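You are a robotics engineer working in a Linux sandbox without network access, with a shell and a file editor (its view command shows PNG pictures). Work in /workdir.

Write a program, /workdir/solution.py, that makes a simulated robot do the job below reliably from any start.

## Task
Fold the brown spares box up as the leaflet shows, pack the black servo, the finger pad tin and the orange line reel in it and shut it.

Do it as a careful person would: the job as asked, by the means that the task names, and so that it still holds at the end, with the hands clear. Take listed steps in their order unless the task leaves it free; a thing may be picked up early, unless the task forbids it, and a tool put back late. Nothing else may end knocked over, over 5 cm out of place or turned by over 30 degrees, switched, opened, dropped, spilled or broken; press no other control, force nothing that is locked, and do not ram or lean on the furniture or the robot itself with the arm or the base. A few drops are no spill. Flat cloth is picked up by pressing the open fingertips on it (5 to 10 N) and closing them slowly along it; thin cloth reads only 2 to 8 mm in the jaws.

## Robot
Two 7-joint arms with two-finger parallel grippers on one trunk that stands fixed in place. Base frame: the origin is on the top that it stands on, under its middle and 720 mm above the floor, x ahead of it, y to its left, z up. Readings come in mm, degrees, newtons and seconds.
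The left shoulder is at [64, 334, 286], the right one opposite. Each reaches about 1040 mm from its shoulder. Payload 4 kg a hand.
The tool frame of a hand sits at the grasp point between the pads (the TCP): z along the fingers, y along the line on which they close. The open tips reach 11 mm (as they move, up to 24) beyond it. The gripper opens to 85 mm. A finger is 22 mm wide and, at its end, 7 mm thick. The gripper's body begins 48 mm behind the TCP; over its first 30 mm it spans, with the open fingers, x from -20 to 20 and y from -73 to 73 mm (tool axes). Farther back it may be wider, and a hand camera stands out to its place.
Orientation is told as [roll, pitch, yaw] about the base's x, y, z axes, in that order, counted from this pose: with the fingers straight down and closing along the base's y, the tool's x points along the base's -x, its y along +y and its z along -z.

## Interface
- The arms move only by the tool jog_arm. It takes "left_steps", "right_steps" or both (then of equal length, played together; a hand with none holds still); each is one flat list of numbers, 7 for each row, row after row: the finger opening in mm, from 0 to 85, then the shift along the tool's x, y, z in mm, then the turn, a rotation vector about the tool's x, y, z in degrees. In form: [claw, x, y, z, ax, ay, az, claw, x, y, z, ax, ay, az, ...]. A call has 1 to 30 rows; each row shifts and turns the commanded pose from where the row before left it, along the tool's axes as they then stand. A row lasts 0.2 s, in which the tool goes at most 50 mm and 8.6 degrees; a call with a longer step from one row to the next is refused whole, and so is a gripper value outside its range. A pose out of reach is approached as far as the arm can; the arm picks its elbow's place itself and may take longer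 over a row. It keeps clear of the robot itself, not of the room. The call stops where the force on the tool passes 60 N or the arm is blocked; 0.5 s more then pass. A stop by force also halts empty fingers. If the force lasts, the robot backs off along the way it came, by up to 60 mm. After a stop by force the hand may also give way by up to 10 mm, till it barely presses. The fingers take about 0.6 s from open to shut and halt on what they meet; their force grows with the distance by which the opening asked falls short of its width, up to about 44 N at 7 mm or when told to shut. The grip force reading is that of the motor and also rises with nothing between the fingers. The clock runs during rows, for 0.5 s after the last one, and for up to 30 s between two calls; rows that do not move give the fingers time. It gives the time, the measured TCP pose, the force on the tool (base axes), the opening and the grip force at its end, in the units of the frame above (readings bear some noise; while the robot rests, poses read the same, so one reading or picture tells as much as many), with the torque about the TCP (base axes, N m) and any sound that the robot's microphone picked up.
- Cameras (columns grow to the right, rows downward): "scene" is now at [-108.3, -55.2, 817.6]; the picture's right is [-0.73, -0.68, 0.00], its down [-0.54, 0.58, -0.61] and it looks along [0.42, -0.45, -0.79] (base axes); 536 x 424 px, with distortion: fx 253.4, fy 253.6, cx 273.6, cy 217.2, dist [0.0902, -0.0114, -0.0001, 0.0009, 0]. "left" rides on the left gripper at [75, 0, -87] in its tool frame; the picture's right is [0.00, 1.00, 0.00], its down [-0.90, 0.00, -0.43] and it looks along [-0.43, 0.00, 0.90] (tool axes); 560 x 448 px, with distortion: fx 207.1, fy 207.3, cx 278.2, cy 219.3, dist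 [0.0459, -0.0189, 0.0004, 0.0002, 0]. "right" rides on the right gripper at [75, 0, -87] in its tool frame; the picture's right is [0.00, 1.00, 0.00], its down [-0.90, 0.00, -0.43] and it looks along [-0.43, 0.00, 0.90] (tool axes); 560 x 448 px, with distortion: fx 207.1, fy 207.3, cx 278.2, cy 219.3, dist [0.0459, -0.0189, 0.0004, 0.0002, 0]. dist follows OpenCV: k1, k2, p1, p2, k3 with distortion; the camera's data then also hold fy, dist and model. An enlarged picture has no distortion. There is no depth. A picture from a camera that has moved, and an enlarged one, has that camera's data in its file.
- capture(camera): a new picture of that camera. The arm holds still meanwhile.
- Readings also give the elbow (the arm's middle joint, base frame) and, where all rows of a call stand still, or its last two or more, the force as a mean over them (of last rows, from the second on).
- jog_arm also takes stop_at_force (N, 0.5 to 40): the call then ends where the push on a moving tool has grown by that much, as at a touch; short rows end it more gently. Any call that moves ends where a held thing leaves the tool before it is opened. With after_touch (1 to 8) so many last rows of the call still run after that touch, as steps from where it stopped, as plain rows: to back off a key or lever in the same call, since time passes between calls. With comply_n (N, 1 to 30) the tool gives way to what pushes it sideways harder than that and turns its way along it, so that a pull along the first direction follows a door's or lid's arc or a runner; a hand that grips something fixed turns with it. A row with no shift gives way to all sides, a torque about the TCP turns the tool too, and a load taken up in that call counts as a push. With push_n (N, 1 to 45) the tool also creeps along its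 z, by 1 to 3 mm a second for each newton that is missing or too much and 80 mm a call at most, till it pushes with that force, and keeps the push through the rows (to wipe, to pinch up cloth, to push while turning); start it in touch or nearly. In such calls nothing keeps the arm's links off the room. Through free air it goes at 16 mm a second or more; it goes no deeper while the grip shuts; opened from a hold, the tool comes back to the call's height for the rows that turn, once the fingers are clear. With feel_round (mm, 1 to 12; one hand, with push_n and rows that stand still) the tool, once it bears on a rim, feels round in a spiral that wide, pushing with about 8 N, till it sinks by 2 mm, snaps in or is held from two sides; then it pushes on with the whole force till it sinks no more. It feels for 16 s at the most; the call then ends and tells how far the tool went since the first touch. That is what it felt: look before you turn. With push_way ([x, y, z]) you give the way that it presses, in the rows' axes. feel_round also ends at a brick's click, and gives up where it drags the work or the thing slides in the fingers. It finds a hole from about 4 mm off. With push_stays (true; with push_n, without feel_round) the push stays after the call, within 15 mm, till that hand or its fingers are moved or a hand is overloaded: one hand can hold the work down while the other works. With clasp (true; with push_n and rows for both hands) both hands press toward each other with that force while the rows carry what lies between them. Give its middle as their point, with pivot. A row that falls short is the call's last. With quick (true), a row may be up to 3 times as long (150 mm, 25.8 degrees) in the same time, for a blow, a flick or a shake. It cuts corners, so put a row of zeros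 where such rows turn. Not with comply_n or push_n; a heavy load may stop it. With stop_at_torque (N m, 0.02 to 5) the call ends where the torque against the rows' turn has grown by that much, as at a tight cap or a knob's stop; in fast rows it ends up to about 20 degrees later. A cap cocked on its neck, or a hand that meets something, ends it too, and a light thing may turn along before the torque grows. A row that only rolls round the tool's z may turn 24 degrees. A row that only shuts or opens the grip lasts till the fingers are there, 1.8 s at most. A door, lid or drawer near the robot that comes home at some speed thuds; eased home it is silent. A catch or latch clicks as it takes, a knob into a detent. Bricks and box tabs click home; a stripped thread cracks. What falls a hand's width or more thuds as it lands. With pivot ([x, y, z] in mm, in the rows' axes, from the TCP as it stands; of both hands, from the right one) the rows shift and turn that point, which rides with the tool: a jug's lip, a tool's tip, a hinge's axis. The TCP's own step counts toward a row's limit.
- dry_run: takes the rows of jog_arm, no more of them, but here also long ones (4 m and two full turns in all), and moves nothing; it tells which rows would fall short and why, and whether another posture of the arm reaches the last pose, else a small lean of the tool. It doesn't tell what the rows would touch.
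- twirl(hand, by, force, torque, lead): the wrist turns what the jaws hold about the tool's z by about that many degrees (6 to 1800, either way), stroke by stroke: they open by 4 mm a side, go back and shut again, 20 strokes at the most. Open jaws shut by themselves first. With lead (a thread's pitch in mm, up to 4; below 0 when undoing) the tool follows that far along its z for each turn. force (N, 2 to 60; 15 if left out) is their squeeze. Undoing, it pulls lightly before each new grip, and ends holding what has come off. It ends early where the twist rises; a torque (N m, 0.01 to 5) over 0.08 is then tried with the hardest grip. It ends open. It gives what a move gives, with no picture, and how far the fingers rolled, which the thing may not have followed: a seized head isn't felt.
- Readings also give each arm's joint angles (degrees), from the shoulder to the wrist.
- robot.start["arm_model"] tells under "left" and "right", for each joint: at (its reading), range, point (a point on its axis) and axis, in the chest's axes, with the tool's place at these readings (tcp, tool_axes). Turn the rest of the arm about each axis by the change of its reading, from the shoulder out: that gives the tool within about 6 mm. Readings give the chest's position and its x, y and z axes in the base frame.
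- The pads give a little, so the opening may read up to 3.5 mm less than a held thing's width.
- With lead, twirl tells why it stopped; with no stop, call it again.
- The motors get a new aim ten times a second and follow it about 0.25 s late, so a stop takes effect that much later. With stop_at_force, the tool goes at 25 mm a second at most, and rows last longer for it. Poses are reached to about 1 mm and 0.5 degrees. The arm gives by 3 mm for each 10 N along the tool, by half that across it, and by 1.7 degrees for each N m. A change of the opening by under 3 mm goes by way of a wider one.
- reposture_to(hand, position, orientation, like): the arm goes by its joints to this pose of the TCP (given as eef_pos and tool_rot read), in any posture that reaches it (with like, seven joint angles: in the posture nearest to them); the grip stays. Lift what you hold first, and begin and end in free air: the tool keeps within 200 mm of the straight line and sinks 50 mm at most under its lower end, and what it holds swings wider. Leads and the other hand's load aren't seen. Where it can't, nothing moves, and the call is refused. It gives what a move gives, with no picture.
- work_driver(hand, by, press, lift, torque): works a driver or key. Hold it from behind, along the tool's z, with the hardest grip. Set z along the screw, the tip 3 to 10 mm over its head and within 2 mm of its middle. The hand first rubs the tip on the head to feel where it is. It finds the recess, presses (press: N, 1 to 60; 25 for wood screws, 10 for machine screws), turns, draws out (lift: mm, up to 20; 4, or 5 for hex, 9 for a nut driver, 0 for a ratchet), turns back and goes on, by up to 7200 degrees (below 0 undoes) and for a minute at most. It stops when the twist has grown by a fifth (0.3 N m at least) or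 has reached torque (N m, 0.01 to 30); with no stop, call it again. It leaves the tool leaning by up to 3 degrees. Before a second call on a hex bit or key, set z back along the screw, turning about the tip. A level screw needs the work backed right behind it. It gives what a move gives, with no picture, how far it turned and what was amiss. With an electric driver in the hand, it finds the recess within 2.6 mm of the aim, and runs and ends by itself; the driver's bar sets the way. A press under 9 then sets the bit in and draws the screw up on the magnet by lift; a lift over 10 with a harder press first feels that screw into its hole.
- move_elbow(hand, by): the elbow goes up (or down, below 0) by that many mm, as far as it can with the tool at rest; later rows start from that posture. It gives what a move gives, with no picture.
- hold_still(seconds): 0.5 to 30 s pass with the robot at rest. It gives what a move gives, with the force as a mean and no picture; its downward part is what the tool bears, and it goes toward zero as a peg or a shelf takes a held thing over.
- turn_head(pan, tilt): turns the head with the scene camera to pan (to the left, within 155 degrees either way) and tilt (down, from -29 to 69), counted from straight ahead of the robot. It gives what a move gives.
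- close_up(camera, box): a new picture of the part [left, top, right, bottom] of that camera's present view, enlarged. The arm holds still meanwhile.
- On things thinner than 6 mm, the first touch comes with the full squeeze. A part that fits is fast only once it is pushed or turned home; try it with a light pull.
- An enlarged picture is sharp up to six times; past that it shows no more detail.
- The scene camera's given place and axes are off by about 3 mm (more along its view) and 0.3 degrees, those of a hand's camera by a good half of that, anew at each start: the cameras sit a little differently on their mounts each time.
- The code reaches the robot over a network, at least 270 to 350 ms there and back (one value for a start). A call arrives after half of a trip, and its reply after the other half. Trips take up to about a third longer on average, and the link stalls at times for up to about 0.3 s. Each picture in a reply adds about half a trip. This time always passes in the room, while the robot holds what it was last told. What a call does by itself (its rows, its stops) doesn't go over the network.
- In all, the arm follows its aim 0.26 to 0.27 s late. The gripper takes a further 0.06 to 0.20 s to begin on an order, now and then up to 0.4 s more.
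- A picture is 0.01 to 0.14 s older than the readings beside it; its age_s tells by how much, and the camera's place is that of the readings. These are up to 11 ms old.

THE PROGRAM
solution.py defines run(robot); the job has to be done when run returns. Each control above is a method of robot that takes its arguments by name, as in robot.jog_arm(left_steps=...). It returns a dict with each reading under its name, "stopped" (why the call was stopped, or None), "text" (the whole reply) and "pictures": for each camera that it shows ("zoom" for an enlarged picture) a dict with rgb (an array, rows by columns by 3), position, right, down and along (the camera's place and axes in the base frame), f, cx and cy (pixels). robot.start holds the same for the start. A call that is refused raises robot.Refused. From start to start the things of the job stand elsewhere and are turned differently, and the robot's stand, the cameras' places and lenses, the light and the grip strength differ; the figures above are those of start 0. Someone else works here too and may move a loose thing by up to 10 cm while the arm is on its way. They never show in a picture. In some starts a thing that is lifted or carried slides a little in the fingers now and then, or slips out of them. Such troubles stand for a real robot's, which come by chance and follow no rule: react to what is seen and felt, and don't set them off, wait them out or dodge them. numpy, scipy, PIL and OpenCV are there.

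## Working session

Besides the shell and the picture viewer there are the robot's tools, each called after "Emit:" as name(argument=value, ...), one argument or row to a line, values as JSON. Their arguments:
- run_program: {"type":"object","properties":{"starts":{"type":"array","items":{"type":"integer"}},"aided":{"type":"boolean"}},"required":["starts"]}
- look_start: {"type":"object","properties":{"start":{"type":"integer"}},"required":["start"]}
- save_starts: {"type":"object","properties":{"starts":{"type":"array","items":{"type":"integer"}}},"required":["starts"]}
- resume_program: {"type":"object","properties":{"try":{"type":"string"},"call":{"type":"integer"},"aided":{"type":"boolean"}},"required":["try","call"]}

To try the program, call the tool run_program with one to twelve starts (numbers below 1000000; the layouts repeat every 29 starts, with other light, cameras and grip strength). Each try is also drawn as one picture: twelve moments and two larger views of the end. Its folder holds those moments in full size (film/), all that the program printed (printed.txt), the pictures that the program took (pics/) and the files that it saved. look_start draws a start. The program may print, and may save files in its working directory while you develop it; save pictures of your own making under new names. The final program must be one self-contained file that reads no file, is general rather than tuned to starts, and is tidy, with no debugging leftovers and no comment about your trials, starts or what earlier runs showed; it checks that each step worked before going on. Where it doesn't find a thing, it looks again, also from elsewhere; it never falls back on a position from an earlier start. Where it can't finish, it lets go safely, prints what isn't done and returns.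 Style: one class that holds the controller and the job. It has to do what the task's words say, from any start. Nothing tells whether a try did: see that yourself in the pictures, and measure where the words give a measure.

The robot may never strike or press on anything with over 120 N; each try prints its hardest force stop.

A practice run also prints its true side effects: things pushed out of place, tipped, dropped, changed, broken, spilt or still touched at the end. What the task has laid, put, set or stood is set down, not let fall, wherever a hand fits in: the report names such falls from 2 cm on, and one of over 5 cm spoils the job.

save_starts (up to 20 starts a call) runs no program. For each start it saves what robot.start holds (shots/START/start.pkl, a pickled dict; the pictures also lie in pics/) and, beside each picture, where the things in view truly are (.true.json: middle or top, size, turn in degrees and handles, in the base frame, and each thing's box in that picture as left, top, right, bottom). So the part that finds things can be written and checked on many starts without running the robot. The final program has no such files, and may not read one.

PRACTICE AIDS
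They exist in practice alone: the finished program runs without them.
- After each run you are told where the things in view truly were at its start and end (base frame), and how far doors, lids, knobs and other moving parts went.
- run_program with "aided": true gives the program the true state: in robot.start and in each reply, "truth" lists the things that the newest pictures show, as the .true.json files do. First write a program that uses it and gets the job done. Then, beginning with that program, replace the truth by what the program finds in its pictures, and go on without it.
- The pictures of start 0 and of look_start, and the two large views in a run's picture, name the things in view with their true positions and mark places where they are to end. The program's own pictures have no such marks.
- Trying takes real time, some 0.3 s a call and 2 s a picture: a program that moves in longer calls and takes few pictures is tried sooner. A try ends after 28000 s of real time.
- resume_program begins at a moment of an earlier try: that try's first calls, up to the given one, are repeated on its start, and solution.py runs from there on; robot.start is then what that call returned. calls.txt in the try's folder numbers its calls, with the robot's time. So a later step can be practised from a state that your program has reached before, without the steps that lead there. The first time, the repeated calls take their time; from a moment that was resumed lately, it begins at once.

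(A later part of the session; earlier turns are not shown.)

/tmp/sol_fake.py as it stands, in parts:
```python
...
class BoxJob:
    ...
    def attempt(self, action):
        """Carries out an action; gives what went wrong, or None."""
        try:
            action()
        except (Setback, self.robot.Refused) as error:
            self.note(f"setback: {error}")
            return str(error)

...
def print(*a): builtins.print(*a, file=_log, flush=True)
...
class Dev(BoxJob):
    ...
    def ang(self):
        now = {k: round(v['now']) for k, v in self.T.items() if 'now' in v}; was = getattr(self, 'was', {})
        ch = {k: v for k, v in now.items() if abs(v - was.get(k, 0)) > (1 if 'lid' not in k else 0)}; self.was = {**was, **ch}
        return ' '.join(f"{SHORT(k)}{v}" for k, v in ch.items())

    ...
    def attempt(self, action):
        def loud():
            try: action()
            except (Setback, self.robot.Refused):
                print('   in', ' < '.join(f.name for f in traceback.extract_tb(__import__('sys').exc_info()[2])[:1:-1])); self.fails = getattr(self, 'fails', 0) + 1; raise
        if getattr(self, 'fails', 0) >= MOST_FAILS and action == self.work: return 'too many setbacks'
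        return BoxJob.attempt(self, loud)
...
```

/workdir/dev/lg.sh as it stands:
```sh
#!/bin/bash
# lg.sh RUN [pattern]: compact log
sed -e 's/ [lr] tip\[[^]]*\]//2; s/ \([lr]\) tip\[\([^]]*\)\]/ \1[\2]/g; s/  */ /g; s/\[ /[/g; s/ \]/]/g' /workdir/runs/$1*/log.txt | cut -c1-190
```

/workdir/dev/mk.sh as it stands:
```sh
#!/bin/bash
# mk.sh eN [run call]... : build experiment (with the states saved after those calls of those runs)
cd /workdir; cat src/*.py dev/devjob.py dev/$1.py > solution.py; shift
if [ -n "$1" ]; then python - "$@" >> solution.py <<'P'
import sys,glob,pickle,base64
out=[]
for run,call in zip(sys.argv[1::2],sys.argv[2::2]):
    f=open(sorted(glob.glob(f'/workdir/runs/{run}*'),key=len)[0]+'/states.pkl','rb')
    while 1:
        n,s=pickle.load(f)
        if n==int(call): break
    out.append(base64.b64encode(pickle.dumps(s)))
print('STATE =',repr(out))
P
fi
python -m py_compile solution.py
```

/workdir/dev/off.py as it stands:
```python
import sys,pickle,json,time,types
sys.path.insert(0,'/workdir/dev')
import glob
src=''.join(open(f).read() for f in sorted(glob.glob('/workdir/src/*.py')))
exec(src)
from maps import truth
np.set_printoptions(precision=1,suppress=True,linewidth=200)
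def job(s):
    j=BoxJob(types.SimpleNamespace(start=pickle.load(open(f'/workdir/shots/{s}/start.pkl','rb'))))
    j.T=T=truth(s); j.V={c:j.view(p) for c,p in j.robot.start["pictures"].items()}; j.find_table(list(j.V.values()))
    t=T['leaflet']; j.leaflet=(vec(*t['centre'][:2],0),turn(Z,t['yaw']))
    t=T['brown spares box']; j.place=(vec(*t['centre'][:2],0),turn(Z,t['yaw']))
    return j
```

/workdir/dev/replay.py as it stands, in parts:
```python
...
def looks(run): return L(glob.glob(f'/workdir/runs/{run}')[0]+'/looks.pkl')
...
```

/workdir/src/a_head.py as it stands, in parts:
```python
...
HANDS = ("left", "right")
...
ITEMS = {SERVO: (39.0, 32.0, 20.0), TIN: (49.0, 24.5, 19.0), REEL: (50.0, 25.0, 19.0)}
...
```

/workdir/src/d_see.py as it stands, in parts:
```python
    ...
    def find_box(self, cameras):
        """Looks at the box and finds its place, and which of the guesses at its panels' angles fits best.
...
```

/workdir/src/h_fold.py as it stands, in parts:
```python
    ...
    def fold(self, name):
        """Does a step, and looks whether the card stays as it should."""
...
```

Emit:
resume_program(
  try="047_start15",
  call=166,
  aided=true,
)

```text
start 15: the program ran to its end; ended at 488 s after 29 calls; force stops 0; side effects: none; picture: runs/059_start15/film.png
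truly, at the start (base frame, mm): brown spares box middle [242.0, -196.0, 2.0], turned 78.0 degrees; black servo middle [244.0, -458.0, 10.0], turned -44.0 degrees; brown spares box inside top [240.0, -196.0, 3.0], turned 78.0 degrees; finger pad tin middle [419.0, -571.0, 10.0], turned 59.0 degrees; orange line reel middle [443.0, -476.0, 10.0], turned 94.0 degrees; leaflet middle [425.0, 27.0, 133.0], turned -45.0 degrees; brown spares box right front ear middle [386.0, -108.0, 2.0], turned to -0.0 degrees (shut 90.0, open 0.0); brown spares box right side middle [266.0, -82.0, 2.0], turned to 0.0 degrees (shut 90.0, open 0.0); brown spares box inner wall middle [415.0, -233.0, 2.0], turned to 0.0 degrees (shut 90.0, open 0.0); brown spares box wall top middle [388.0, -227.0, 2.0], turned to -0.0 degrees (shut 90.0, open 0.0); brown spares box left front ear middle [337.0, -335.0, 2.0], turned to -0.0 degrees (shut 90.0, open 0.0); brown spares box front wall middle [360.0, -221.0, 2.0], turned to -0.0 degrees (shut 90.0, open 0.0); brown spares box right back ear middle [148.0, -57.0, 2.0], turned to 0.0 degrees (shut 90.0, open 0.0); brown spares box left side middle [218.0, -310.0, 2.0], turned to 0.0 degrees (shut 90.0, open 0.0); brown spares box back wall middle [123.0, -171.0, 2.0], turned to -0.0 degrees (shut 90.0, open 0.0); brown spares box right lid wing middle [29.0, -42.0, 2.0], turned to 0.0 degrees (shut 90.0, open 0.0)
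truly, at the end (base frame, mm): brown spares box middle [518.0, -359.0, 2.0], turned 81.0 degrees; black servo middle [457.0, -668.0, 10.0], turned -32.0 degrees; brown spares box inside top [516.0, -359.0, 3.0], turned 81.0 degrees; finger pad tin middle [372.0, -610.0, 10.0], turned 58.0 degrees; orange line reel middle [582.0, -670.0, 10.0], turned 95.0 degrees; brown spares box wall top middle [610.0, -373.0, 51.0], turned to 89.2 degrees (shut 90.0, open 0.0); brown spares box inner wall middle [606.0, -373.0, 27.0], turned to 90.0 degrees (shut 90.0, open 0.0); brown spares box front wall middle [613.0, -374.0, 26.0], turned to 89.4 degrees (shut 90.0, open 0.0); brown spares box left back ear middle [412.0, -409.0, 26.0], turned to 82.1 degrees (shut 90.0, open 0.0); brown spares box right back ear middle [432.0, -281.0, 26.0], turned to 82.7 degrees (shut 90.0, open 0.0); brown spares box back wall middle [398.0, -341.0, 2.0], turned to 0.1 degrees (shut 90.0, open 0.0); brown spares box right front ear middle [619.0, -311.0, 26.0], turned to 89.6 degrees (shut 90.0, open 0.0); brown spares box left side middle [504.0, -450.0, 26.0], turned to 89.1 degrees (shut 90.0, open 0.0); brown spares box right side middle [531.0, -268.0, 26.0], turned to 89.1 degrees (shut 90.0, open 0.0); brown spares box lid middle [283.0, -324.0, 2.0], turned to -0.1 degrees (shut 90.0, open 0.0); brown spares box left lid wing middle [264.0, -429.0, 2.0], turned to 0.1 degrees (shut 90.0, open 0.0)
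truly, parts that move: brown spares box right front ear turns from 90 (shut) to 0 (open) degrees: -0 at the start, -0 to 103.7 on the way, 89.6 at the end; brown spares box right side turns from 90 (shut) to 0 (open) degrees: 0 at the start, 0 to 90 on the way, 89.1 at the end; brown spares box inner wall turns from 90 (shut) to 0 (open) degrees: 0 at the start, 0 to 98.8 on the way, 90 at the end; brown spares box wall top turns from 90 (shut) to 0 (open) degrees: -0 at the start, -0 to 96.9 on the way, 89.2 at the end; brown spares box left front ear turns from 90 (shut) to 0 (open) degrees: -0 at the start, -0 to 107.9 on the way, 89.6 at the end; brown spares box front wall turns from 90 (shut) to 0 (open) degrees: -0 at the start, -0 to 91.8 on the way, 89.4 at the end; brown spares box right back ear turns from 90 (shut) to 0 (open) degrees: 0 at the start, 0 to 83 on the way, 82.7 at the end; brown spares box left side turns from 90 (shut) to 0 (open) degrees: 0 at the start, 0 to 90.5 on the way, 89.1 at the end
```

```bash
cd /workdir; dev/lg.sh 059 | tail -n +6
```

```text
179 445 . pried: r[0.2 -200.8 30.] e[0 -9 8] F[1 -13 5] e[-12 -1 33] F[0 5 28] | IW17 WT19 
180 451 . lifted: r[0. -181.1 44.7] e[0 -4 4] F[0 -5 3] e[-12 -2 34] F[0 4 29] | WT42 FW5 
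181 457 . upright: r[1. -157.8 35.5] e[1 -5 4] F[1 -5 1] e[-12 -2 34] F[0 5 27] | IW15 WT66 FW10 
182 461 . rolled: r[1.8 -69.1 65.8] e[2 -2 2] F[0 -2 1] e[-12 -2 34] F[-1 4 29] | RFE104 RS83 IW11 WT58 LFE108 FW92 LS79 
183 466 . opened: r[0.6 -97.5 44.4] e[1 -1 4] F[-2 1 8] w64.8/2.5 e[-12 -2 34] F[0 5 28] | RFE89 RS90 IW20 WT91 LFE92 FW84 LS90 
186 470 . astride: r[0.5 -84.9 13.3] e[1 0 2] F[1 1 4] w33.7/0.6 | IW54 WT97 LFE90 FW88 
188 473 . pinched: r[0.7 -93.2 14.9] e[1 -1 1] F[-1 0 1] w15.6/25.9 | IW96 WT75 LS88 
189 477 . pushed: r[0.7 -92.2 3.6] e[2 -8 18] F[-1 -1 24] w9.7/10.9 | IW99 WT82 FW90 click, click
190 478 . let go: r[0.7 -92. 12.1] e[1 0 0] F[0 -1 0] w26.1/0.1 | 
192 483 . top: r[0.2 -89.4 52.1] e[1 -4 20] F[1 5 28] | IW91 WT88 
195 486 box [432.6 -344.9 81.4] moved 3.0 err [1.5 1.6] 0.4 
195 486 . done front wall: | 
END 486.3 ['front wall'] 
```

```bash
cd /workdir; tail -5 runs/056_start15/calls.txt | cut -c1-150; cat > dev/e25.py <<'P'


def run(robot):
    j = Dev(robot); globals()["FIRM_REACH"] = 900
    try:
        for _ in range(2):
            j.attempt(lambda: j.find_box(HANDS))
            if not j.attempt(lambda: j.fold('front wall')): break
            j.attempt(j.let_go)
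    except Exception:
        print(traceback.format_exc())
    print('END', j.reply['time'], j.done[-1:], j.ang())
P
sed -i 's/^SPRUNG = .*/SPRUNG = ((8, 40, 8), (50, 49, 20), (48, 52, 52), (46, 38, 64))/' src/a_head.py
bash dev/mk.sh e25 056_start15 208; cat src/d_see.py
```

```text
206 514.5 s jog_arm
207 516.7 s jog_arm
208 519.9 s jog_arm
209 520.3 s capture
210 520.9 s capture

    # ------------------------------------------------------------------ seeing

    def view(self, picture):
        """A picture freed of distortion, as its projection and masks of the kinds of colour.

        Colours are judged against the green of the table. What the robot hides is left out.
        """
        lens = np.array([(picture["f"], 0, picture["cx"]), (0, picture.get("fy", picture["f"]), picture["cy"]), (0, 0, 1)])
        rgb = cv2.GaussianBlur(picture["rgb"].astype(np.float32), (0, 0), .7) + 4
        rgb = cv2.undistort(rgb, lens, vec(*picture.get("dist", (0,) * 5)))
        seen = cv2.erode((rgb.min(-1) > 3.9).astype(np.uint8), np.ones((3, 3), np.uint8))
        rgb = np.maximum(rgb, 4)
        a, b = np.log(rgb[..., 1] / rgb[..., 0]), np.log(rgb[..., 1] / rgb[..., 2])
        green = (a > .18) & (a < .55) & (b > .1) & (rgb[..., 1] > 45)
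        a0, b0, g0 = [np.median(c[green]) for c in (a, b, rgb[..., 1])] if green.sum() > 2000 else (.33, .25, 100)
        a, b, light = a - a0, b - b0, rgb.max(-1) / g0
        view = dict(eye=vec(*picture["position"]), matrix=lens @ [picture["right"], picture["down"], picture["along"]])
        view["seen"], view["table"] = seen, (np.abs(a) < .15) & (np.abs(b) < .15) & (light > .25) & (seen > 0)
        seen[self.silhouette(view, self.finger_shapes()) > 0] = 0
        for centre, radius in self.robot_balls():
            u, v, depth = self.project(view, centre)
            if depth > radius + 15 and np.hypot(u - lens[0, 2], v - lens[1, 2]) < 3 * lens[0, 0]:
                stretch = np.linalg.norm(centre - view["eye"]) / depth
                cv2.circle(seen, (int(u), int(v)), int(lens[0, 0] * radius * stretch / depth), 0, -1)
        seen = seen > 0
        card = np.clip(-(a + .25) / .12, -1, 1) * (seen & (a > -.72) & (a < .2) & (b > -.13) & (b < .4) & (light > .1))
        view.update(seen=seen, card=card, green=seen & (a > -.15), ground=view["table"] | (card > .9) & (b > 0) & (a > -.62),
                    white=seen & (np.abs(a + .32) < .12) & (b < -.06) & (b > -.35) & (light > .7),
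                    orange=seen * (b > -.05) * np.clip(-(a + .56) / .1, 0, 1), purple=seen & (a < -.3) & (b < -.42))
        return view

    def finger_shapes(self):
        """Convex bodies that cover the fingers as they stand."""
        bodies = []
        for hand in HANDS:
            (p, R), half = self.pose(hand), self.reply[hand + "_gripper_width"] / 2
            tip = finger_reach(2 * half)
            cuts = [(13, half - 2, half + 9, tip + 1), (14, half - 2, half + 13, tip - 30),
                    (13, half - 2, half + 24, tip - 33), (25, 0, 80, -72)]
            cuts = np.array([[(x, y, z) for x in (-a, a) for y in (b, c)] for a, b, c, z in cuts]).reshape(2, 8, 3)
            bodies += [p + body * (1, side, 1) @ R.T for body in cuts for side in (-1, 1)]
        return bodies

    def robot_balls(self):
        """Middles and radii of balls that cover the trunk, and the arms down to the fingers."""
        bars, balls = self.posts[:-1], []
        for hand in HANDS:
            p, R = self.pose(hand)
            elbow = vec(*self.reply[hand + "_elbow"])
            bars += [(self.shoulder[hand], elbow, 62), (elbow, p - WRIST_TO_TCP * R[:, 2], 54)]
            balls += zip(self.hand_balls(p, R)[8:], HAND_BALLS[8:, 3] + 2)
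        return balls + [(centre, radius) for a, b, radius in bars for centre in np.linspace(a, b, 24)]

    def look(self, *cameras):
        views = [self.view(self.call("capture", camera=camera)["pictures"][camera]) for camera in cameras]
        return [self.crop(view) for view in views] if self.leaflet else views

    def crop(self, view):
        """Leaves out of a view what lies beyond the table's walls, and the leaflet."""
        grid = self.table_grid(0.0, 20.0)
        top = self.silhouette(view, [grid[self.table_gaps(grid).min(-1) > 5]])
        leaflet = np.concatenate(self.leaflet_shape(vec(*self.leaflet[0][:2], heading_of(self.leaflet[1]))))
        middle = leaflet.mean(0)
        free = top > self.silhouette(view, [leaflet + 22 * unit(leaflet - middle)])
        return {key: value * free if np.shape(value) == free.shape else value for key, value in view.items()}

    @staticmethod
    def project(view, points):
        """Pixel columns, rows and depths of base frame points."""
        u, v, depth = np.moveaxis((points - view["eye"]) @ view["matrix"].T, -1, 0)
        return u / np.maximum(depth, 1), v / np.maximum(depth, 1), depth

    def sample(self, view, image, points):
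        """Values of an image of this view at base frame points; zero outside it."""
        u, v, depth = self.project(view, points)
        rows, columns = image.shape
        inside = (depth > 1) & (u > 0) & (v > 0) & (u < columns - 1) & (v < rows - 1)
        return image[np.clip(v + .5, 0, rows - 1).astype(int), np.clip(u + .5, 0, columns - 1).astype(int)] * inside

    def silhouette(self, view, bodies):
        """The mask of what these convex bodies, each a set of points, cover in a view."""
        mask = np.zeros(view["seen"].shape, np.uint8)
        u, v, depth = self.project(view, np.concatenate(bodies))
        pixels, first = (16 * np.c_[u, v]).astype(np.int32), 0
        for body in bodies:
            part = slice(first, first + len(body))
            ahead, first = pixels[part][depth[part] > 10], part.stop
            if len(ahead) > 2:
                cv2.fillConvexPoly(mask, cv2.convexHull(ahead), 1, shift=4)
        return mask

    def fit(self, views, scores, shape, start, strides, finest, doubt=lambda q: 0):
        """Finds the x, y, turn and further angles at which a shape covers most of what the scores favour.

        Gives them with that sum, and with the share of the covered scores that agree.
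        """
        scores = [score.astype(np.float32) for score in scores]
        moves = [m for m in itertools.product((-1, 0, 1), repeat=3) if any(m)]
        moves = np.pad(sorted(moves, key=np.count_nonzero), ((0, 0), (0, len(start) - 3)))
        moves = np.r_[moves, np.eye(len(start))[3:], -np.eye(len(start))[3:]] * strides

        def covered(q, images):
            bodies = shape(q)
            masks = [self.silhouette(view, bodies) for view in views]
            return sum(cv2.mean(image, mask)[0] * cv2.countNonZero(mask) for image, mask in zip(images, masks))

        q, best, scale = start, covered(start, scores) - doubt(start), 1.0
        while scale >= finest:
            before = best
            for move in moves * scale:
                while True:
                    worth = covered(q + move, scores) - doubt(q + move)
                    if worth <= best + .5:
                        break
                    q, best = q + move, worth
            scale = scale if best > before + 5 / scale ** .5 else scale / 2
        return q, best, covered(q, scores) / max(covered(q, [np.abs(score) for score in scores]), 1)

    def table_grid(self, height, spacing=8.0):
        return np.stack(np.broadcast_arrays(np.arange(-500, 1250, spacing)[:, None], np.arange(-1150, 1150, spacing), height), -1)

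    def find_table(self, views):
        """The table top as four edges (outward normal, offset), the long one at the robot last."""
        grid = self.table_grid(0.0)
        top = np.any([self.sample(view, view["table"], grid) for view in views], 0)
        top = cv2.morphologyEx(top.astype(np.uint8), cv2.MORPH_OPEN, np.ones((5, 5), np.uint8))
        count, labels, stats, _ = cv2.connectedComponentsWithStats(top)
        points = grid[np.isin(labels, [i for i in range(1, count) if stats[i, 4] > 400])][:, :2]
        if len(points) < 2000:
            raise Setback("the table top was not seen")
        angles = np.radians(np.arange(0, 90, .5))[:, None] + np.arange(4) * np.pi / 2
        normals = np.stack([np.cos(angles), np.sin(angles)], -1)
        offsets = np.percentile(normals @ points[::3].T, 99.7, axis=-1) + 4
        best = np.argmin((offsets[:, 0] + offsets[:, 2]) * (offsets[:, 1] + offsets[:, 3]))
        edges = np.c_[normals[best], offsets[best]]
        front = np.argmin(edges[:, 2] + 3 * (edges[:, 2] + np.roll(edges[:, 2], 2)))
        self.table = np.roll(edges, 3 - front, 0)

    def densest(self, views, images, height, size, spacing=8.0):
        """The spot over the table around which these images of the views hold most, and their share there."""
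        grid = self.table_grid(height, spacing)
        found = [self.sample(view, image.astype(np.float32), grid) for view, image in zip(views, images)]
        found = np.max(found, 0).clip(0) + np.min(found, 0).clip(None, 0)
        found = cv2.GaussianBlur(found * (self.table_gaps(grid).min(-1) > 0) * (self.trunk_gap(grid * (1, 1, 0)) > 20), (0, 0), size / spacing / 3)
        return grid.reshape(-1, 3)[np.argmax(found)] * (1, 1, 0), found.max()

    @staticmethod
    def placed(bodies, q):
        """Bodies shifted and turned to a place given as x, y and turn."""
        c, s = np.cos(np.radians(q[2])), np.sin(np.radians(q[2]))
        return [body @ ((c, s, 0), (-s, c, 0), (0, 0, 1)) + (q[0], q[1], 0) for body in bodies]

    def leaflet_shape(self, q):
        half, foot, lean, top = LEAFLET
        faces = [np.array([(x, side * foot * (1 - t) + lean * t, top * t) for x in np.linspace(-half, half, 6) for t in (0, .5, 1)])
                 for side in (-1, 1)]
        return self.placed(faces, q)

    def find_leaflet(self, views):
        spot = self.densest(views, [view["white"] for view in views], 130.0, 250)[0]
        scores = [view["white"] * 1.0 - view["green"] for view in views]
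        fits = [self.fit(views, scores, self.leaflet_shape, vec(*spot[:2], yaw), (48, 48, 12), .25) for yaw in range(0, 360, 45)]
        q, _, agreed = self.fit(views, scores, self.leaflet_shape, max(fits, key=lambda f: f[1])[0], (12, 12, 3), .1)
        if agreed < .7:
            raise Setback("the leaflet was not seen")
        self.leaflet = vec(*q[:2], 0), turn(Z, q[2])

    def box_shape(self, q, angles):
        """The panels as sets of points, with the middle of the blank at a slide place."""
        key = tuple(angles.items())
        if key != self.shaped[0]:
            frames = self.panel_frames(angles)
            self.shaped = key, [PANEL_POINTS[name] @ R.T + t - 85 * Y for name, (R, t) in frames.items()]
        return self.placed(self.shaped[1], q)

    def fit_box(self, views, start, angles, stride, finest):
        """Fits the box's place and, in fine strides, the panels that may sag; gives the sum, both and the agreeing share."""
        locked = TRAY if "front wall" in self.done else ()
        loose = [name for name in angles if name not in locked and stride < 10]
        scores, begun = [view["card"] for view in views], vec(*start, *(angles[name] for name in loose))

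        def bent(q):
            return {**angles, **dict(zip(loose, q[3:]))}

        q, worth, _ = self.fit(views, scores, lambda q: self.box_shape(q, bent(q)), begun,
                               stride * vec(1, 1, .25, *[1.5] * len(loose)), finest / stride,
                               lambda q: 2 * np.square(q - begun)[3:].sum())
        shape = self.box_shape(q, bent(q))
        masks = [self.silhouette(view, shape) for view in views]
        wrong = sum(np.clip(score * (1 - 2.0 * mask), 0, 1).sum() for score, mask in zip(scores, masks))
        return worth, q[:3], bent(q), 1 - wrong / max(sum(score.clip(0).sum() for score in scores), 1)

    def search_box(self, views, *known):
        """The rough slide place of the box, near the known ones or anywhere on the table."""
        spot = self.densest(views, [view["card"] > .5 for view in views], 0.0, 400)[0]
        starts = [*known, *(vec(*spot[:2], yaw) for yaw in range(0, 360, 45))]
        fits = [self.fit_box(views, q, angles, 48, 6) for q in starts for angles in self.guesses]
        return max(fits, key=lambda f: f[0])[1]

    def find_box(self, cameras):
        """Looks at the box and finds its place, and which of the guesses at its panels' angles fits best.

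        Where the outline does not agree with the pictures, the head looks too and the search goes wider.
        """
        views, q = self.look(*cameras), self.as_slide(self.place)
        for least in (.975, .94, .88):
            if least == .94:
                q = self.fit_box(views, q, self.guesses[0], 24, 3)[1]
            if least == .88:
                self.face(self.place[0])
                views += self.look("scene")
                q = self.search_box(views, q)
            fits = [self.fit_box(views, q, angles, 4, .5) for angles in self.guesses]
            best = int(np.argmax([fit[0] for fit in fits]))
            _, q, angles, agreed = fits[best]
            if agreed > least:
                self.relocate(q)
                self.angles, self.guesses = angles, [self.guesses[best]]
                return
        raise Setback("the box was not seen")

    def relocate(self, q):
        """Takes a slide place as the place of the box; what is packed has gone with it."""
        origin, axes = self.from_slide(q)
        for name in filter(self.is_packed, self.items):
            (centre, yaw), turned = self.items[name], axes @ self.place[1].T
            self.items[name] = origin + turned @ (centre - self.place[0]), yaw + heading_of(turned)
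        self.place = origin, axes

    def face(self, point):
        """Turns the head toward a point on the table."""
        x, y, z = point - self.head
        self.call("turn_head", pan=float(np.clip(np.degrees(np.arctan2(y, x)), -120, 120)),
                  tilt=float(np.clip(np.degrees(np.arctan2(-z, np.hypot(x, y))), 35, 62)))

    def item_shape(self, name, q, level):
        radius, height = ITEMS[name][1:]
        if name == SERVO:
            outlines = [[(x, y) for x in (-a, a) for y in (b, c)] for a, b, c in SERVO_BLOCKS]
        else:
            outlines = [[(radius * np.cos(a), radius * np.sin(a)) for a in np.arange(16) * np.pi / 8]]
        return self.placed([np.array([(x, y, level + z) for x, y in outline for z in (0, height)]) for outline in outlines], q)

    def spot_item(self, name, views):
        """Finds a thing roughly, by its colour; tells whether it was seen."""
        colour, enough = ITEM_COLOURS[name]
        marks = [view[colour] - 3.0 * (view["orange"] + view["purple"]) * (name == TIN) for view in views]
        spot, share = self.densest(views, marks, ITEMS[name][2], 45, 4.0)
        if share > enough:
            self.items[name] = spot + CARD * self.on_card(spot) * Z, self.items.get(name, (None, 0.0))[1]
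        return share > enough

    def find_item(self, name, views):
        """Finds a thing in close views and fits its outline; tells whether it was seen."""
        if not self.spot_item(name, views):
            return False
        spot = self.items[name][0]
        scores = [(view["seen"] & ~view["ground"]) * 1.0 - view["ground"] for view in views]
        fits = [self.fit(views, scores, lambda q: self.item_shape(name, q, spot[2]), vec(*spot[:2], yaw),
                         (4, 4, 12 * (name == SERVO)), .1) for yaw in (range(0, 360, 45) if name == SERVO else [0])]
        q, _, agreed = max(fits, key=lambda f: f[1])
        if agreed > .6 and np.linalg.norm(q[:2] - spot[:2]) < 28:
            self.items[name] = vec(*q[:2], spot[2]), q[2]
        return True

    def on_card(self, spot):
        x, y, _ = (spot - self.place[0]) @ self.place[1]
        return abs(x) < 92 and -97 < y < 329

    def lookout(self, views):
        """The hand and the pose from which to see most of the table that these views do not show well."""
        grid = self.table_grid(10.0, 40.0)
        grid = grid[(self.table_gaps(grid).min(-1) > 20) & (self.leaflet_gap(grid) > 0)]
        shown = [self.sample(view, view["seen"], grid) * np.interp(np.linalg.norm(grid - view["eye"], axis=1), (450, 700), (1, .85))
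                 for view in views]
        q = np.array(list(itertools.product(np.arange(-120, 121, 20), (300, 420, 540), (290, 400), [0], [0], [0])), float)
        best = []
        for hand in HANDS:
            p, R = self.from_polar(hand, q)
            gain = np.exp(-(np.linalg.norm((p[:, None] - grid)[..., :2], axis=-1) / 220) ** 2) @ (1 - np.max(shown, 0))
            gain *= self.air_gap(hand, p, R, self.aim[hand].width, self.aim[OTHER[hand]]) > 15
            best.append((gain.max(), hand, Aim(p[np.argmax(gain)], R[np.argmax(gain)], self.aim[hand].width)))
        return max(best, key=lambda entry: entry[0])[1:]

    def seek_items(self, views):
        """Looks for the things whose places are not known, from ever other places."""
        for _ in range(7):
            missing = [name for name in ITEMS if name not in self.items and not self.spot_item(name, views)]
            if not missing:
                return
            hand, aim = self.lookout(views)
            self.bring({hand: aim})
            self.face(aim.p * (1, 1, 0))
            views = views + self.look(hand, "scene")
        raise Setback(f"the {missing[0]} was not seen")
```

Emit:
resume_program(
  try="056_start15",
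  call=208,
  aided=true,
)

```text
start 15: the program ran to its end; ended at 529 s after 4 calls; force stops 0; side effects: none; picture: runs/060_start15/film.png
truly, at the start (base frame, mm): brown spares box middle [242.0, -196.0, 2.0], turned 78.0 degrees; black servo middle [244.0, -458.0, 10.0], turned -44.0 degrees; brown spares box inside top [240.0, -196.0, 3.0], turned 78.0 degrees; finger pad tin middle [419.0, -571.0, 10.0], turned 59.0 degrees; orange line reel middle [443.0, -476.0, 10.0], turned 94.0 degrees; leaflet middle [425.0, 27.0, 133.0], turned -45.0 degrees; brown spares box right front ear middle [386.0, -108.0, 2.0], turned to -0.0 degrees (shut 90.0, open 0.0); brown spares box right side middle [266.0, -82.0, 2.0], turned to 0.0 degrees (shut 90.0, open 0.0); brown spares box inner wall middle [415.0, -233.0, 2.0], turned to 0.0 degrees (shut 90.0, open 0.0); brown spares box wall top middle [388.0, -227.0, 2.0], turned to -0.0 degrees (shut 90.0, open 0.0); brown spares box left front ear middle [337.0, -335.0, 2.0], turned to -0.0 degrees (shut 90.0, open 0.0); brown spares box front wall middle [360.0, -221.0, 2.0], turned to -0.0 degrees (shut 90.0, open 0.0); brown spares box right back ear middle [148.0, -57.0, 2.0], turned to 0.0 degrees (shut 90.0, open 0.0); brown spares box left side middle [218.0, -310.0, 2.0], turned to 0.0 degrees (shut 90.0, open 0.0); brown spares box back wall middle [123.0, -171.0, 2.0], turned to -0.0 degrees (shut 90.0, open 0.0); brown spares box right lid wing middle [29.0, -42.0, 2.0], turned to 0.0 degrees (shut 90.0, open 0.0)
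truly, at the end (base frame, mm): brown spares box middle [547.0, -365.0, 2.0], turned 82.0 degrees; black servo middle [457.0, -668.0, 10.0], turned -32.0 degrees; brown spares box inside top [545.0, -365.0, 3.0], turned 82.0 degrees; finger pad tin middle [372.0, -610.0, 10.0], turned 58.0 degrees; orange line reel middle [582.0, -670.0, 10.0], turned 95.0 degrees; brown spares box inner wall middle [664.0, -381.0, 67.0], turned to 34.8 degrees (shut 90.0, open 0.0); brown spares box right back ear middle [460.0, -286.0, 29.0], turned to 82.9 degrees (shut 90.0, open 0.0); brown spares box left back ear middle [441.0, -418.0, 29.0], turned to 82.2 degrees (shut 90.0, open 0.0); brown spares box back wall middle [426.0, -348.0, 2.0], turned to 0.0 degrees (shut 90.0, open 0.0); brown spares box wall top middle [674.0, -382.0, 42.0], turned to 31.8 degrees (shut 90.0, open 0.0); brown spares box front wall middle [658.0, -380.0, 20.0], turned to 49.7 degrees (shut 90.0, open 0.0); brown spares box left front ear middle [633.0, -443.0, 29.0], turned to 84.3 degrees (shut 90.0, open 0.0); brown spares box right front ear middle [651.0, -314.0, 29.0], turned to 83.4 degrees (shut 90.0, open 0.0); brown spares box right side middle [559.0, -272.0, 26.0], turned to 84.5 degrees (shut 90.0, open 0.0); brown spares box left side middle [534.0, -458.0, 26.0], turned to 83.2 degrees (shut 90.0, open 0.0); brown spares box lid middle [312.0, -332.0, 2.0], turned to -0.0 degrees (shut 90.0, open 0.0)
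truly, parts that move: brown spares box right front ear turns from 90 (shut) to 0 (open) degrees: -0 at the start, -0 to 104.4 on the way, 83.4 at the end; brown spares box right side turns from 90 (shut) to 0 (open) degrees: 0 at the start, 0 to 86.4 on the way, 84.5 at the end; brown spares box inner wall turns from 90 (shut) to 0 (open) degrees: 0 at the start, 0 to 66.9 on the way, 34.8 at the end; brown spares box wall top turns from 90 (shut) to 0 (open) degrees: -0 at the start, -0 to 63.7 on the way, 31.8 at the end; brown spares box left front ear turns from 90 (shut) to 0 (open) degrees: -0 at the start, -0 to 106.4 on the way, 84.3 at the end; brown spares box front wall turns from 90 (shut) to 0 (open) degrees: -0 at the start, -0 to 91.9 on the way, 49.7 at the end; brown spares box right back ear turns from 90 (shut) to 0 (open) degrees: 0 at the start, 0 to 83 on the way, 82.9 at the end; brown spares box left side turns from 90 (shut) to 0 (open) degrees: 0 at the start, 0 to 86.4 on the way, 83.2 at the end
```

```bash
cd /workdir; dev/lg.sh 060; cat src/g_drag.py
```

```text
210 516 box [461.6 -353.4 82.1] moved 17.0 err [-0. 1.3] 0.1 WT42/32 IW22/35
 in take_up < take_up < roll_front < fold
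210 516 . setback: the hands cannot both reach the front wall: | RFE83 RS84 IW35 WT32 LFE84 FW50 LS83 
212 516 box [462.6 -353.4 82.1] moved 1.0 err [0.1 0.3] 0.1 WT42/32 IW20/35
 in take_up < take_up < roll_front < fold
212 516 . setback: the hands cannot both reach the front wall: | 
END 516.4 ['left back ear'] 

    # ------------------------------------------------------------------ sliding the blank

    @staticmethod
    def as_slide(place):
        """A place of the box as x and y of the middle of the blank, and its turn."""
        origin, axes = place
        return vec(*(origin + 85 * axes[:, 1])[:2], heading_of(axes))

    @staticmethod
    def from_slide(q):
        axes = turn(Z, q[..., 2].ravel()).reshape(*q.shape[:-1], 3, 3)
        return q * (1, 1, 0) - 85 * axes[..., 1], axes

    def rim(self, angles, spacing=30):
        """Points along the edges of all panels, in the box frame."""
        points = []
        for name, (R, t) in self.panel_frames(angles).items():
            outline = np.array([(x, y, CARD / 2) for x, y in PANELS[name][3]])
            for a, b in zip(outline, np.roll(outline, 1, 0)):
                points += list(np.linspace(a, b, int(np.linalg.norm(b - a) / spacing) + 1, endpoint=False) @ R.T + t)
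        return np.array(points)

    def blank_gap(self, q, rim):
        """Least distance of the blank, at these slide places, from the leaflet, the table's edges and the trunk."""
        origin, axes = self.from_slide(q)
        points = origin[..., None, :] + rim @ np.swapaxes(axes, -1, -2)
        trunk = np.where(rim[:, 2] > 5, self.trunk_gap(points) + 8, 99)
        edges = (self.table_gaps(points) + (0, 0, 0, 80)).min(-1)
        return np.minimum.reduce([self.leaflet_gap(points), edges, trunk]).min(-1)

    def slide_path(self, start, goal, done):
        """Slide places that lead the blank to its goal, clear of the room, and how much clearance they lack."""
        rim, t, rng = self.rim(self.angles_after(done), 45), np.linspace(0, 1, 25), np.random.default_rng(3)
        goal = vec(*goal[:2], start[2] + wrap(goal[2] - start[2]))
        ends = self.blank_gap(np.array([start, goal]), rim)
        rise = np.linalg.norm((goal - start) * (1, 1, 3)) / 8
        need = np.minimum.reduce([ends[0] - 2 + rise * t, ends[1] - 2 + rise * (1 - t), 0 * t + 25])
        bumps = np.stack([np.interp(t, (0, .25, .75, 1), weights) for weights in ((0, 1, 0, 0), (0, 0, 1, 0))], 1)
        line, bend = start + t[:, None] * (goal - start), np.zeros((1, 2, 3))
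        for spread in (1, .5, .25, 0):
            q = line + bumps @ bend
            lack = np.maximum(need - self.blank_gap(q, rim), 0).max(1)
            k = np.argmin(lack + np.linalg.norm(np.diff(q, axis=1) * (1, 1, 3), axis=2).sum(1) / 25)
            if lack[k] < 1:
                break
            noise = rng.normal(size=(60, 1, 3)) + .6 * rng.normal(size=(60, 2, 3))
            noise[0] = 0
            bend = bend[k] + spread * noise * (45, 45, 10 * bool(done))
        return q[k], lack[k]

    def handles(self):
        """Tool poses, in the box frame, that pinch a wall which stands up."""
        poses = []
        for name in ("right side", "left side"):
            if name in self.done:
                point, out = vec(*PANELS[name][1], 26), vec(*PANELS[name][2], 0)
                along = np.cross(Z, out)
                for station, flip, lean in itertools.product((-45, 0, 45), (90, -90), np.linspace(-42, 42, 7)):
                    R = self.tool_turn(np.degrees(np.arctan2(out[1], out[0])) + flip, lean * along[:2])
                    poses.append((point + (station - .5 * lean) * along - TIP[2] * R[:, 2], R, (lean / 20) ** 2))
        p, R, cost = map(np.array, zip(*poses))
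        free = self.card_gap(self.hand_balls(p, R, 36), self.angles, ("right side", "left side")) > 0
        return p[free], R[free], cost[free]

    def slide_poses(self, hand, path):
        """Ways for a hand to take the blank along a path: by a wall, or by a fingertip while all is flat."""
        origin, axes = self.from_slide(path)
        if self.done:
            p, R, cost = self.handles()
            return origin + np.einsum("kij,nj->nki", axes, p), axes @ R[:, None], cost
        spots = [(x, y, CARD) for x in (-50, 0, 50) for y in (-60, 0, 60, 190, 270)]
        ways = list(itertools.product(spots, (-90, 0, 90), (-40, -20, 0, 20, 40), (-25, 0, 25)))
        spot, style = np.array([way[0] for way in ways]), np.array([way[1:] for way in ways], float)
        at = origin + np.einsum("kij,nj->nki", axes, spot)
        span = at - self.shoulder[hand]
        bearing = np.degrees(np.arctan2(span[..., 1], span[..., 0]))
        R = turn(Z, bearing.ravel()).reshape(*bearing.shape, 3, 3) @ self.tool_turn(style[:, 0], style[:, 1:])[:, None]
        return at + self.tip_offset(R), R, (np.hypot(*style[:, 1:].T) / 12) ** 2 + np.abs(spot[:, 1] - 40) / 30

    def plan_slide(self, path):
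        """The hand and its poses that take the blank farthest along a path in one go."""
        best = (0, None, None, None)
        for hand in HANDS:
            p, R, cost = self.slide_poses(hand, path)
            margin, alive = np.full(len(p), 30.0), np.arange(len(p))
            for k in range(len(path)):
                balls, ease = self.arm_shape(hand, p[alive, k][:, None] + np.outer((0, 60), Z), R[alive, k][:, None], 30)
                margin[alive] = np.minimum(margin[alive], np.minimum(ease, self.room_gap(hand, balls)).min(1))
                alive = alive[margin[alive] > 5]
                if not len(alive):
                    break
                i = alive[np.argmax((margin - cost)[alive])]
                worth = 40 * k + margin[i] - cost[i] - np.linalg.norm(p[i, 0] - self.aim[hand].p) / 60
                if k and (best[1] is None or worth > best[0]):
                    best = (worth, hand, p[i, :k + 1], R[i, :k + 1])
        return best[1:]

    def slide(self, hand, p, R):
        """Takes hold of the blank and slides it through these poses; tells whether it was still there to take."""
        width, before = 36.0 if self.done else 0.0, self.place
        above, way = Aim(p[0] + 60 * Z, R[0], width), [Aim(*pose) for pose in zip(p, R)]
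        goals = {hand: above}
        if min(self.arms_apart(hand, aim, self.aim[OTHER[hand]]) for aim in way) < 50 or self.aim[OTHER[hand]].p[2] < 150:
            goals[OTHER[hand]] = self.aside(OTHER[hand], above, *way)
        self.bring(goals)
        self.find_box([hand])
        shift = self.place[0] + self.place[1] @ ((p[0] - before[0]) @ before[1]) - p[0]
        if np.linalg.norm(shift) > 15:
            return False
        way = [aim._replace(p=aim.p + shift * (1 - k / len(way)), step=20) for k, aim in enumerate(way)]
        if self.done:
            self.must_move({hand: [way[0]._replace(p=way[0].p + 50 * Z, width=width)] + [way[0]._replace(width=w) for w in (width, 16, 8)]})
            self.pinch(hand)
            self.must_move({hand: way[1:]})
            self.pinch(hand, width)
        else:
            self.must_move({hand: self.press(hand, way[0], 10)})
            down = self.aim[hand].p - way[0].p
            self.must_move({hand: [aim._replace(p=aim.p + down, step=14) for aim in way[1:]]})
        self.lift_off(hand)
        return True

    def slide_to(self, goal, names, later):
        """Slides the blank to a slide place, in as many goes as it takes till these steps can be done there."""
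        for _ in range(10):
            now = self.as_slide(self.place)
            goal = vec(*goal[:2], goal[2] if self.done else now[2])
            near = self.travel(now, goal) < 9
            if near or self.travel(now, goal) < 60 and self.steps_at(now, self.done, 6.0)[0][:len(names)] == names:
                self.clear_way([now[None]], later)
                return
            path = self.slide_path(now, goal, self.done)[0]
            self.clear_way([path], later)
            length = np.r_[0, np.cumsum(self.travel(path[:-1], path[1:]))]
            marks = np.linspace(0, length[-1], int(length[-1] / 24) + 2)
            path = np.stack([np.interp(marks, length, column) for column in path.T], 1)
            hand, p, R = self.plan_slide(path)
            if hand is None:
                break
            if self.slide(hand, p, R):
                self.relocate(path[len(p) - 1])
                self.find_box([hand])
        raise Setback("the blank could not be slid to where both hands reach it")
```

```bash
cd /workdir; dev/lg.sh 047_start22 | tail -32; ls runs/047_start22/pics | tail -22 | tr '\n' ' '; cat dev/sheet.py; cat dev/replay.py
```

```text
 in fold
180 470 . setback: the left lid wing did not stay folded: | 
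184 476 box [395. -363.5 66.] moved 0.0 err [1.6 0.9] 0.4 LBE86/70
184 PLAN [360, -356, 61]LLW,LF,BW,lid cpu 142
184 476 SLIDE right 3 at [91.5 -0. 50.2] z [0. 0. -1.]
187 500 box [395.5 -367.5 65.7] moved 4.2 err [-2.4 -1.2] -0.3 LBE86/70
193 509 box [360.4 -361.2 61.] moved 5.1 err [-2.1 -1.1] 0.0 LBE86/70
197 517 box [360.4 -356.2 60.8] moved 5.1 err [1.9 1.3] -0.1 LBE86/70
197 517 STEP LLW 12 right at [-152. 204.] 180 [-1, -24] hold [34. 244.] -89 [4, 29]
198 522 . down: r[-148.8 214.2 3.7] e[0 0 2] F[0 1 0] e[-7 -5 25] F[3 4 41] | RLW101 
199 524 . push: r[-134.2 215.4 4.8] e[0 0 2] F[0 0 0] e[2 -7 21] F[11 2 36] | LLW0 
200 527 . pried: r[-125.8 215.3 27.3] e[1 0 2] F[0 0 0] e[1 -7 21] F[11 2 37] | 
201 532 . upright: r[-95.5 213.8 30.6] e[1 -1 1] F[0 0 0] e[-3 -6 22] F[5 1 36] | 
202 534 . over 172.0: r[-69.3 213.9 9.6] e[0 0 2] F[0 1 0] e[-3 -6 22] F[5 1 35] | 
203 536 . over 182.0: r[-68. 213.7 4.4] e[1 0 1] F[0 -1 0] e[-3 -6 22] F[5 2 36] | 
207 541 box [359.9 -356.2 61.2] moved 1.2 err [1.4 1.3] 0.2 LBE86/70
207 541 . done left lid wing: | 
 in fold
207 541 . setback: the left lid wing did not stay folded: | 
211 546 box [359.9 -356.2 61.2] moved 0.0 err [1.4 1.3] 0.2 LBE86/70
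211 PLAN [287, -327, 13]LLW,LF,BW,lid cpu 166
211 546 CARRY black servo [461. -702.] 80
214 572 black servo [460.5 -702. 0.] 30 err [0.5 -2.] 0 tilt 0
218 STOP jog_arm stopped in row 1 (right hand): the held thing left the tool; the commanded pose is now the measured one
 in must_move < bring < bring < carry < carry < park < clear_way < slide_to
218 580 . setback: a move ended early (stopped in row 1 (right hand): the held thing left the tool; the commanded pose is now the measured one): | 
222 582 box [358.4 -355.2 61.3] moved 1.8 err [1.7 3.1] 0.4 LBE86/70
 in seek_items
253 622 . setback: the black servo was not seen: | 
 elbow right 47 39.7 26.6
Not finished, as too many setbacks. Not folded: left lid wing, lid flap, back wall, lid. Not packed: black servo, finger pad tin, orange line reel.
END 632.2 cpu 179 ['right lid wing'] 
272_scene.json 272_scene.png 275_right.json 275_right.png 276_scene.json 276_scene.png 279_right.json 279_right.png 280_scene.json 280_scene.png 283_right.json 283_right.png 284_scene.json 284_scene.png 287_right.json 287_right.png 288_scene.json 288_scene.png 291_right.json 291_right.png 292_scene.json 292_scene.png import cv2,glob,numpy as np,sys
run=sorted(glob.glob('runs/*'))[-1] if len(sys.argv)<2 or sys.argv[1]=='-' else glob.glob(f'runs/{sys.argv[1]}*')[0]
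f=[x for x in sorted(glob.glob(run+'/pics/*.png')) if '/000_' not in x]
if len(sys.argv)>2: f=eval('f['+sys.argv[2]+']')
n=int(sys.argv[3]) if len(sys.argv)>3 else (3 if len(f)<=9 else 4)
w,h=(536,424) if n<=3 else (1800//n,int(1800//n*.79))
ims=[]
for x in f:
    im=cv2.resize(cv2.imread(x),(w,h),interpolation=cv2.INTER_AREA); cv2.putText(im,x.split('/')[-1][:-4],(4,16),0,.5,(0,255,255)); ims.append(im)
while len(ims)%n: ims.append(np.zeros_like(ims[0]))
cv2.imwrite('/tmp/a.png',np.vstack([np.hstack(ims[i:i+n]) for i in range(0,len(ims),n)])); print(run,len(f))
"""offline replay of looks: L(path), setup(entry,start) -> job with .views; overlay(j,views,[(q,angles,colour)])"""
import os; os.environ['OMP_NUM_THREADS']=os.environ['OPENBLAS_NUM_THREADS']='1'
import sys; sys.path.insert(0,'/workdir/dev')
from off import *
SH=lambda n: ''.join(w[0] for w in n.split()).upper() if ' ' in n else n
def L(p):
    f=open(p,'rb'); o=[]
    while 1:
        try:o.append(pickle.load(f))
        except EOFError: return o
def looks(run): return L(glob.glob(f'/workdir/runs/{run}')[0]+'/looks.pkl')
_base={}
def setup(e,s):
    n,kind,shots,state,args,T,tp=e
    if s%29 not in _base: _base[s%29]=pickle.load(open(f'/workdir/shots/{s%29}/start.pkl','rb'))
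    j=BoxJob(types.SimpleNamespace(start=_base[s%29])); j.__dict__.update({k:v for k,v in state.items() if k not in('radii',)}); j.aim={h:Aim(*x) for h,x in j.aim.items()}
    j.views=[]; j.pics=[]
    for p,r in shots:
        j.reply=r; p={**p,'rgb':cv2.imdecode(p['rgb'],1)}; j.pics.append(p); j.views.append(j.crop(j.view(p)))
    j.T,j.tp=T,tp; j.true={k:v['now'] for k,v in T.items() if 'now' in v and k in PANELS}
    return j
def overlay(j,models,mask=False):
    out=[]
    for p,v in zip(j.pics,j.views):
        lens=np.array([(p['f'],0,p['cx']),(0,p.get('fy',p['f']),p['cy']),(0,0,1)])
        im=cv2.undistort(p['rgb'],lens,vec(*p.get('dist',(0,)*5)))[...,::-1].copy()
        if mask: im=(im*.45+np.stack([60*(v['card']==0),110*(v['card']<0),140*(v['card']>0)],-1)).astype(np.uint8)
        for q,angles,col in models:
            for name,(R,t) in j.panel_frames(angles).items():
                o=np.array([(x,y,1.5) for x,y in PANELS[name][3]]); o=np.concatenate([np.linspace(a,b,8) for a,b in zip(o,np.roll(o,-1,0))])
                u,w,d=j.project(v,j.placed([o@R.T+t-85*Y],q)[0]); ok=d>10
                if ok.sum()>1: cv2.polylines(im,[(16*np.c_[u,w][ok]).astype(np.int32)],False,col,1,cv2.LINE_AA,4)
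        out.append(cv2.resize(im,(560,448)))
    return np.hstack(out)
```

```bash
cd /workdir; ls runs/047_start22/pics/*.png | tail -24 | sed 's/.*\///' | tr '\n' ' '; python dev/sheet.py 047_start22 "-19:-13" 3; python - <<'P'
import sys; sys.path.insert(0,'/workdir/dev')
from replay import *
ls=looks('047_start22')
e=ls[-1]
for n in ITEMS: print(e[5][n])
P
```

```text
247_scene.png 248_left.png 249_right.png 252_right.png 259_scene.png 260_left.png 261_right.png 262_scene.png 263_left.png 264_right.png 267_left.png 268_scene.png 271_right.png 272_scene.png 275_right.png 276_scene.png 279_right.png 280_scene.png 283_right.png 284_scene.png 287_right.png 288_scene.png 291_right.png 292_scene.png runs/047_start22 6
{'name': 'black servo', 'centre': [532.0, -752.0, 10.0], 'size': [54.0, 41.0, 20.0], 'yaw': -40.0, 'tilt': 180, 'foot_top_z': [0.0, 20.0]}
{'name': 'finger pad tin', 'centre': [588.0, -730.0, 10.0], 'size': [49.0, 49.0, 19.0], 'yaw': -79.0, 'tilt': 0, 'foot_top_z': [0.0, 19.0]}
{'name': 'orange line reel', 'centre': [762.0, -518.0, 10.0], 'size': [50.0, 50.0, 19.0], 'yaw': 110.0, 'tilt': 0, 'foot_top_z': [0.0, 19.0]}
```

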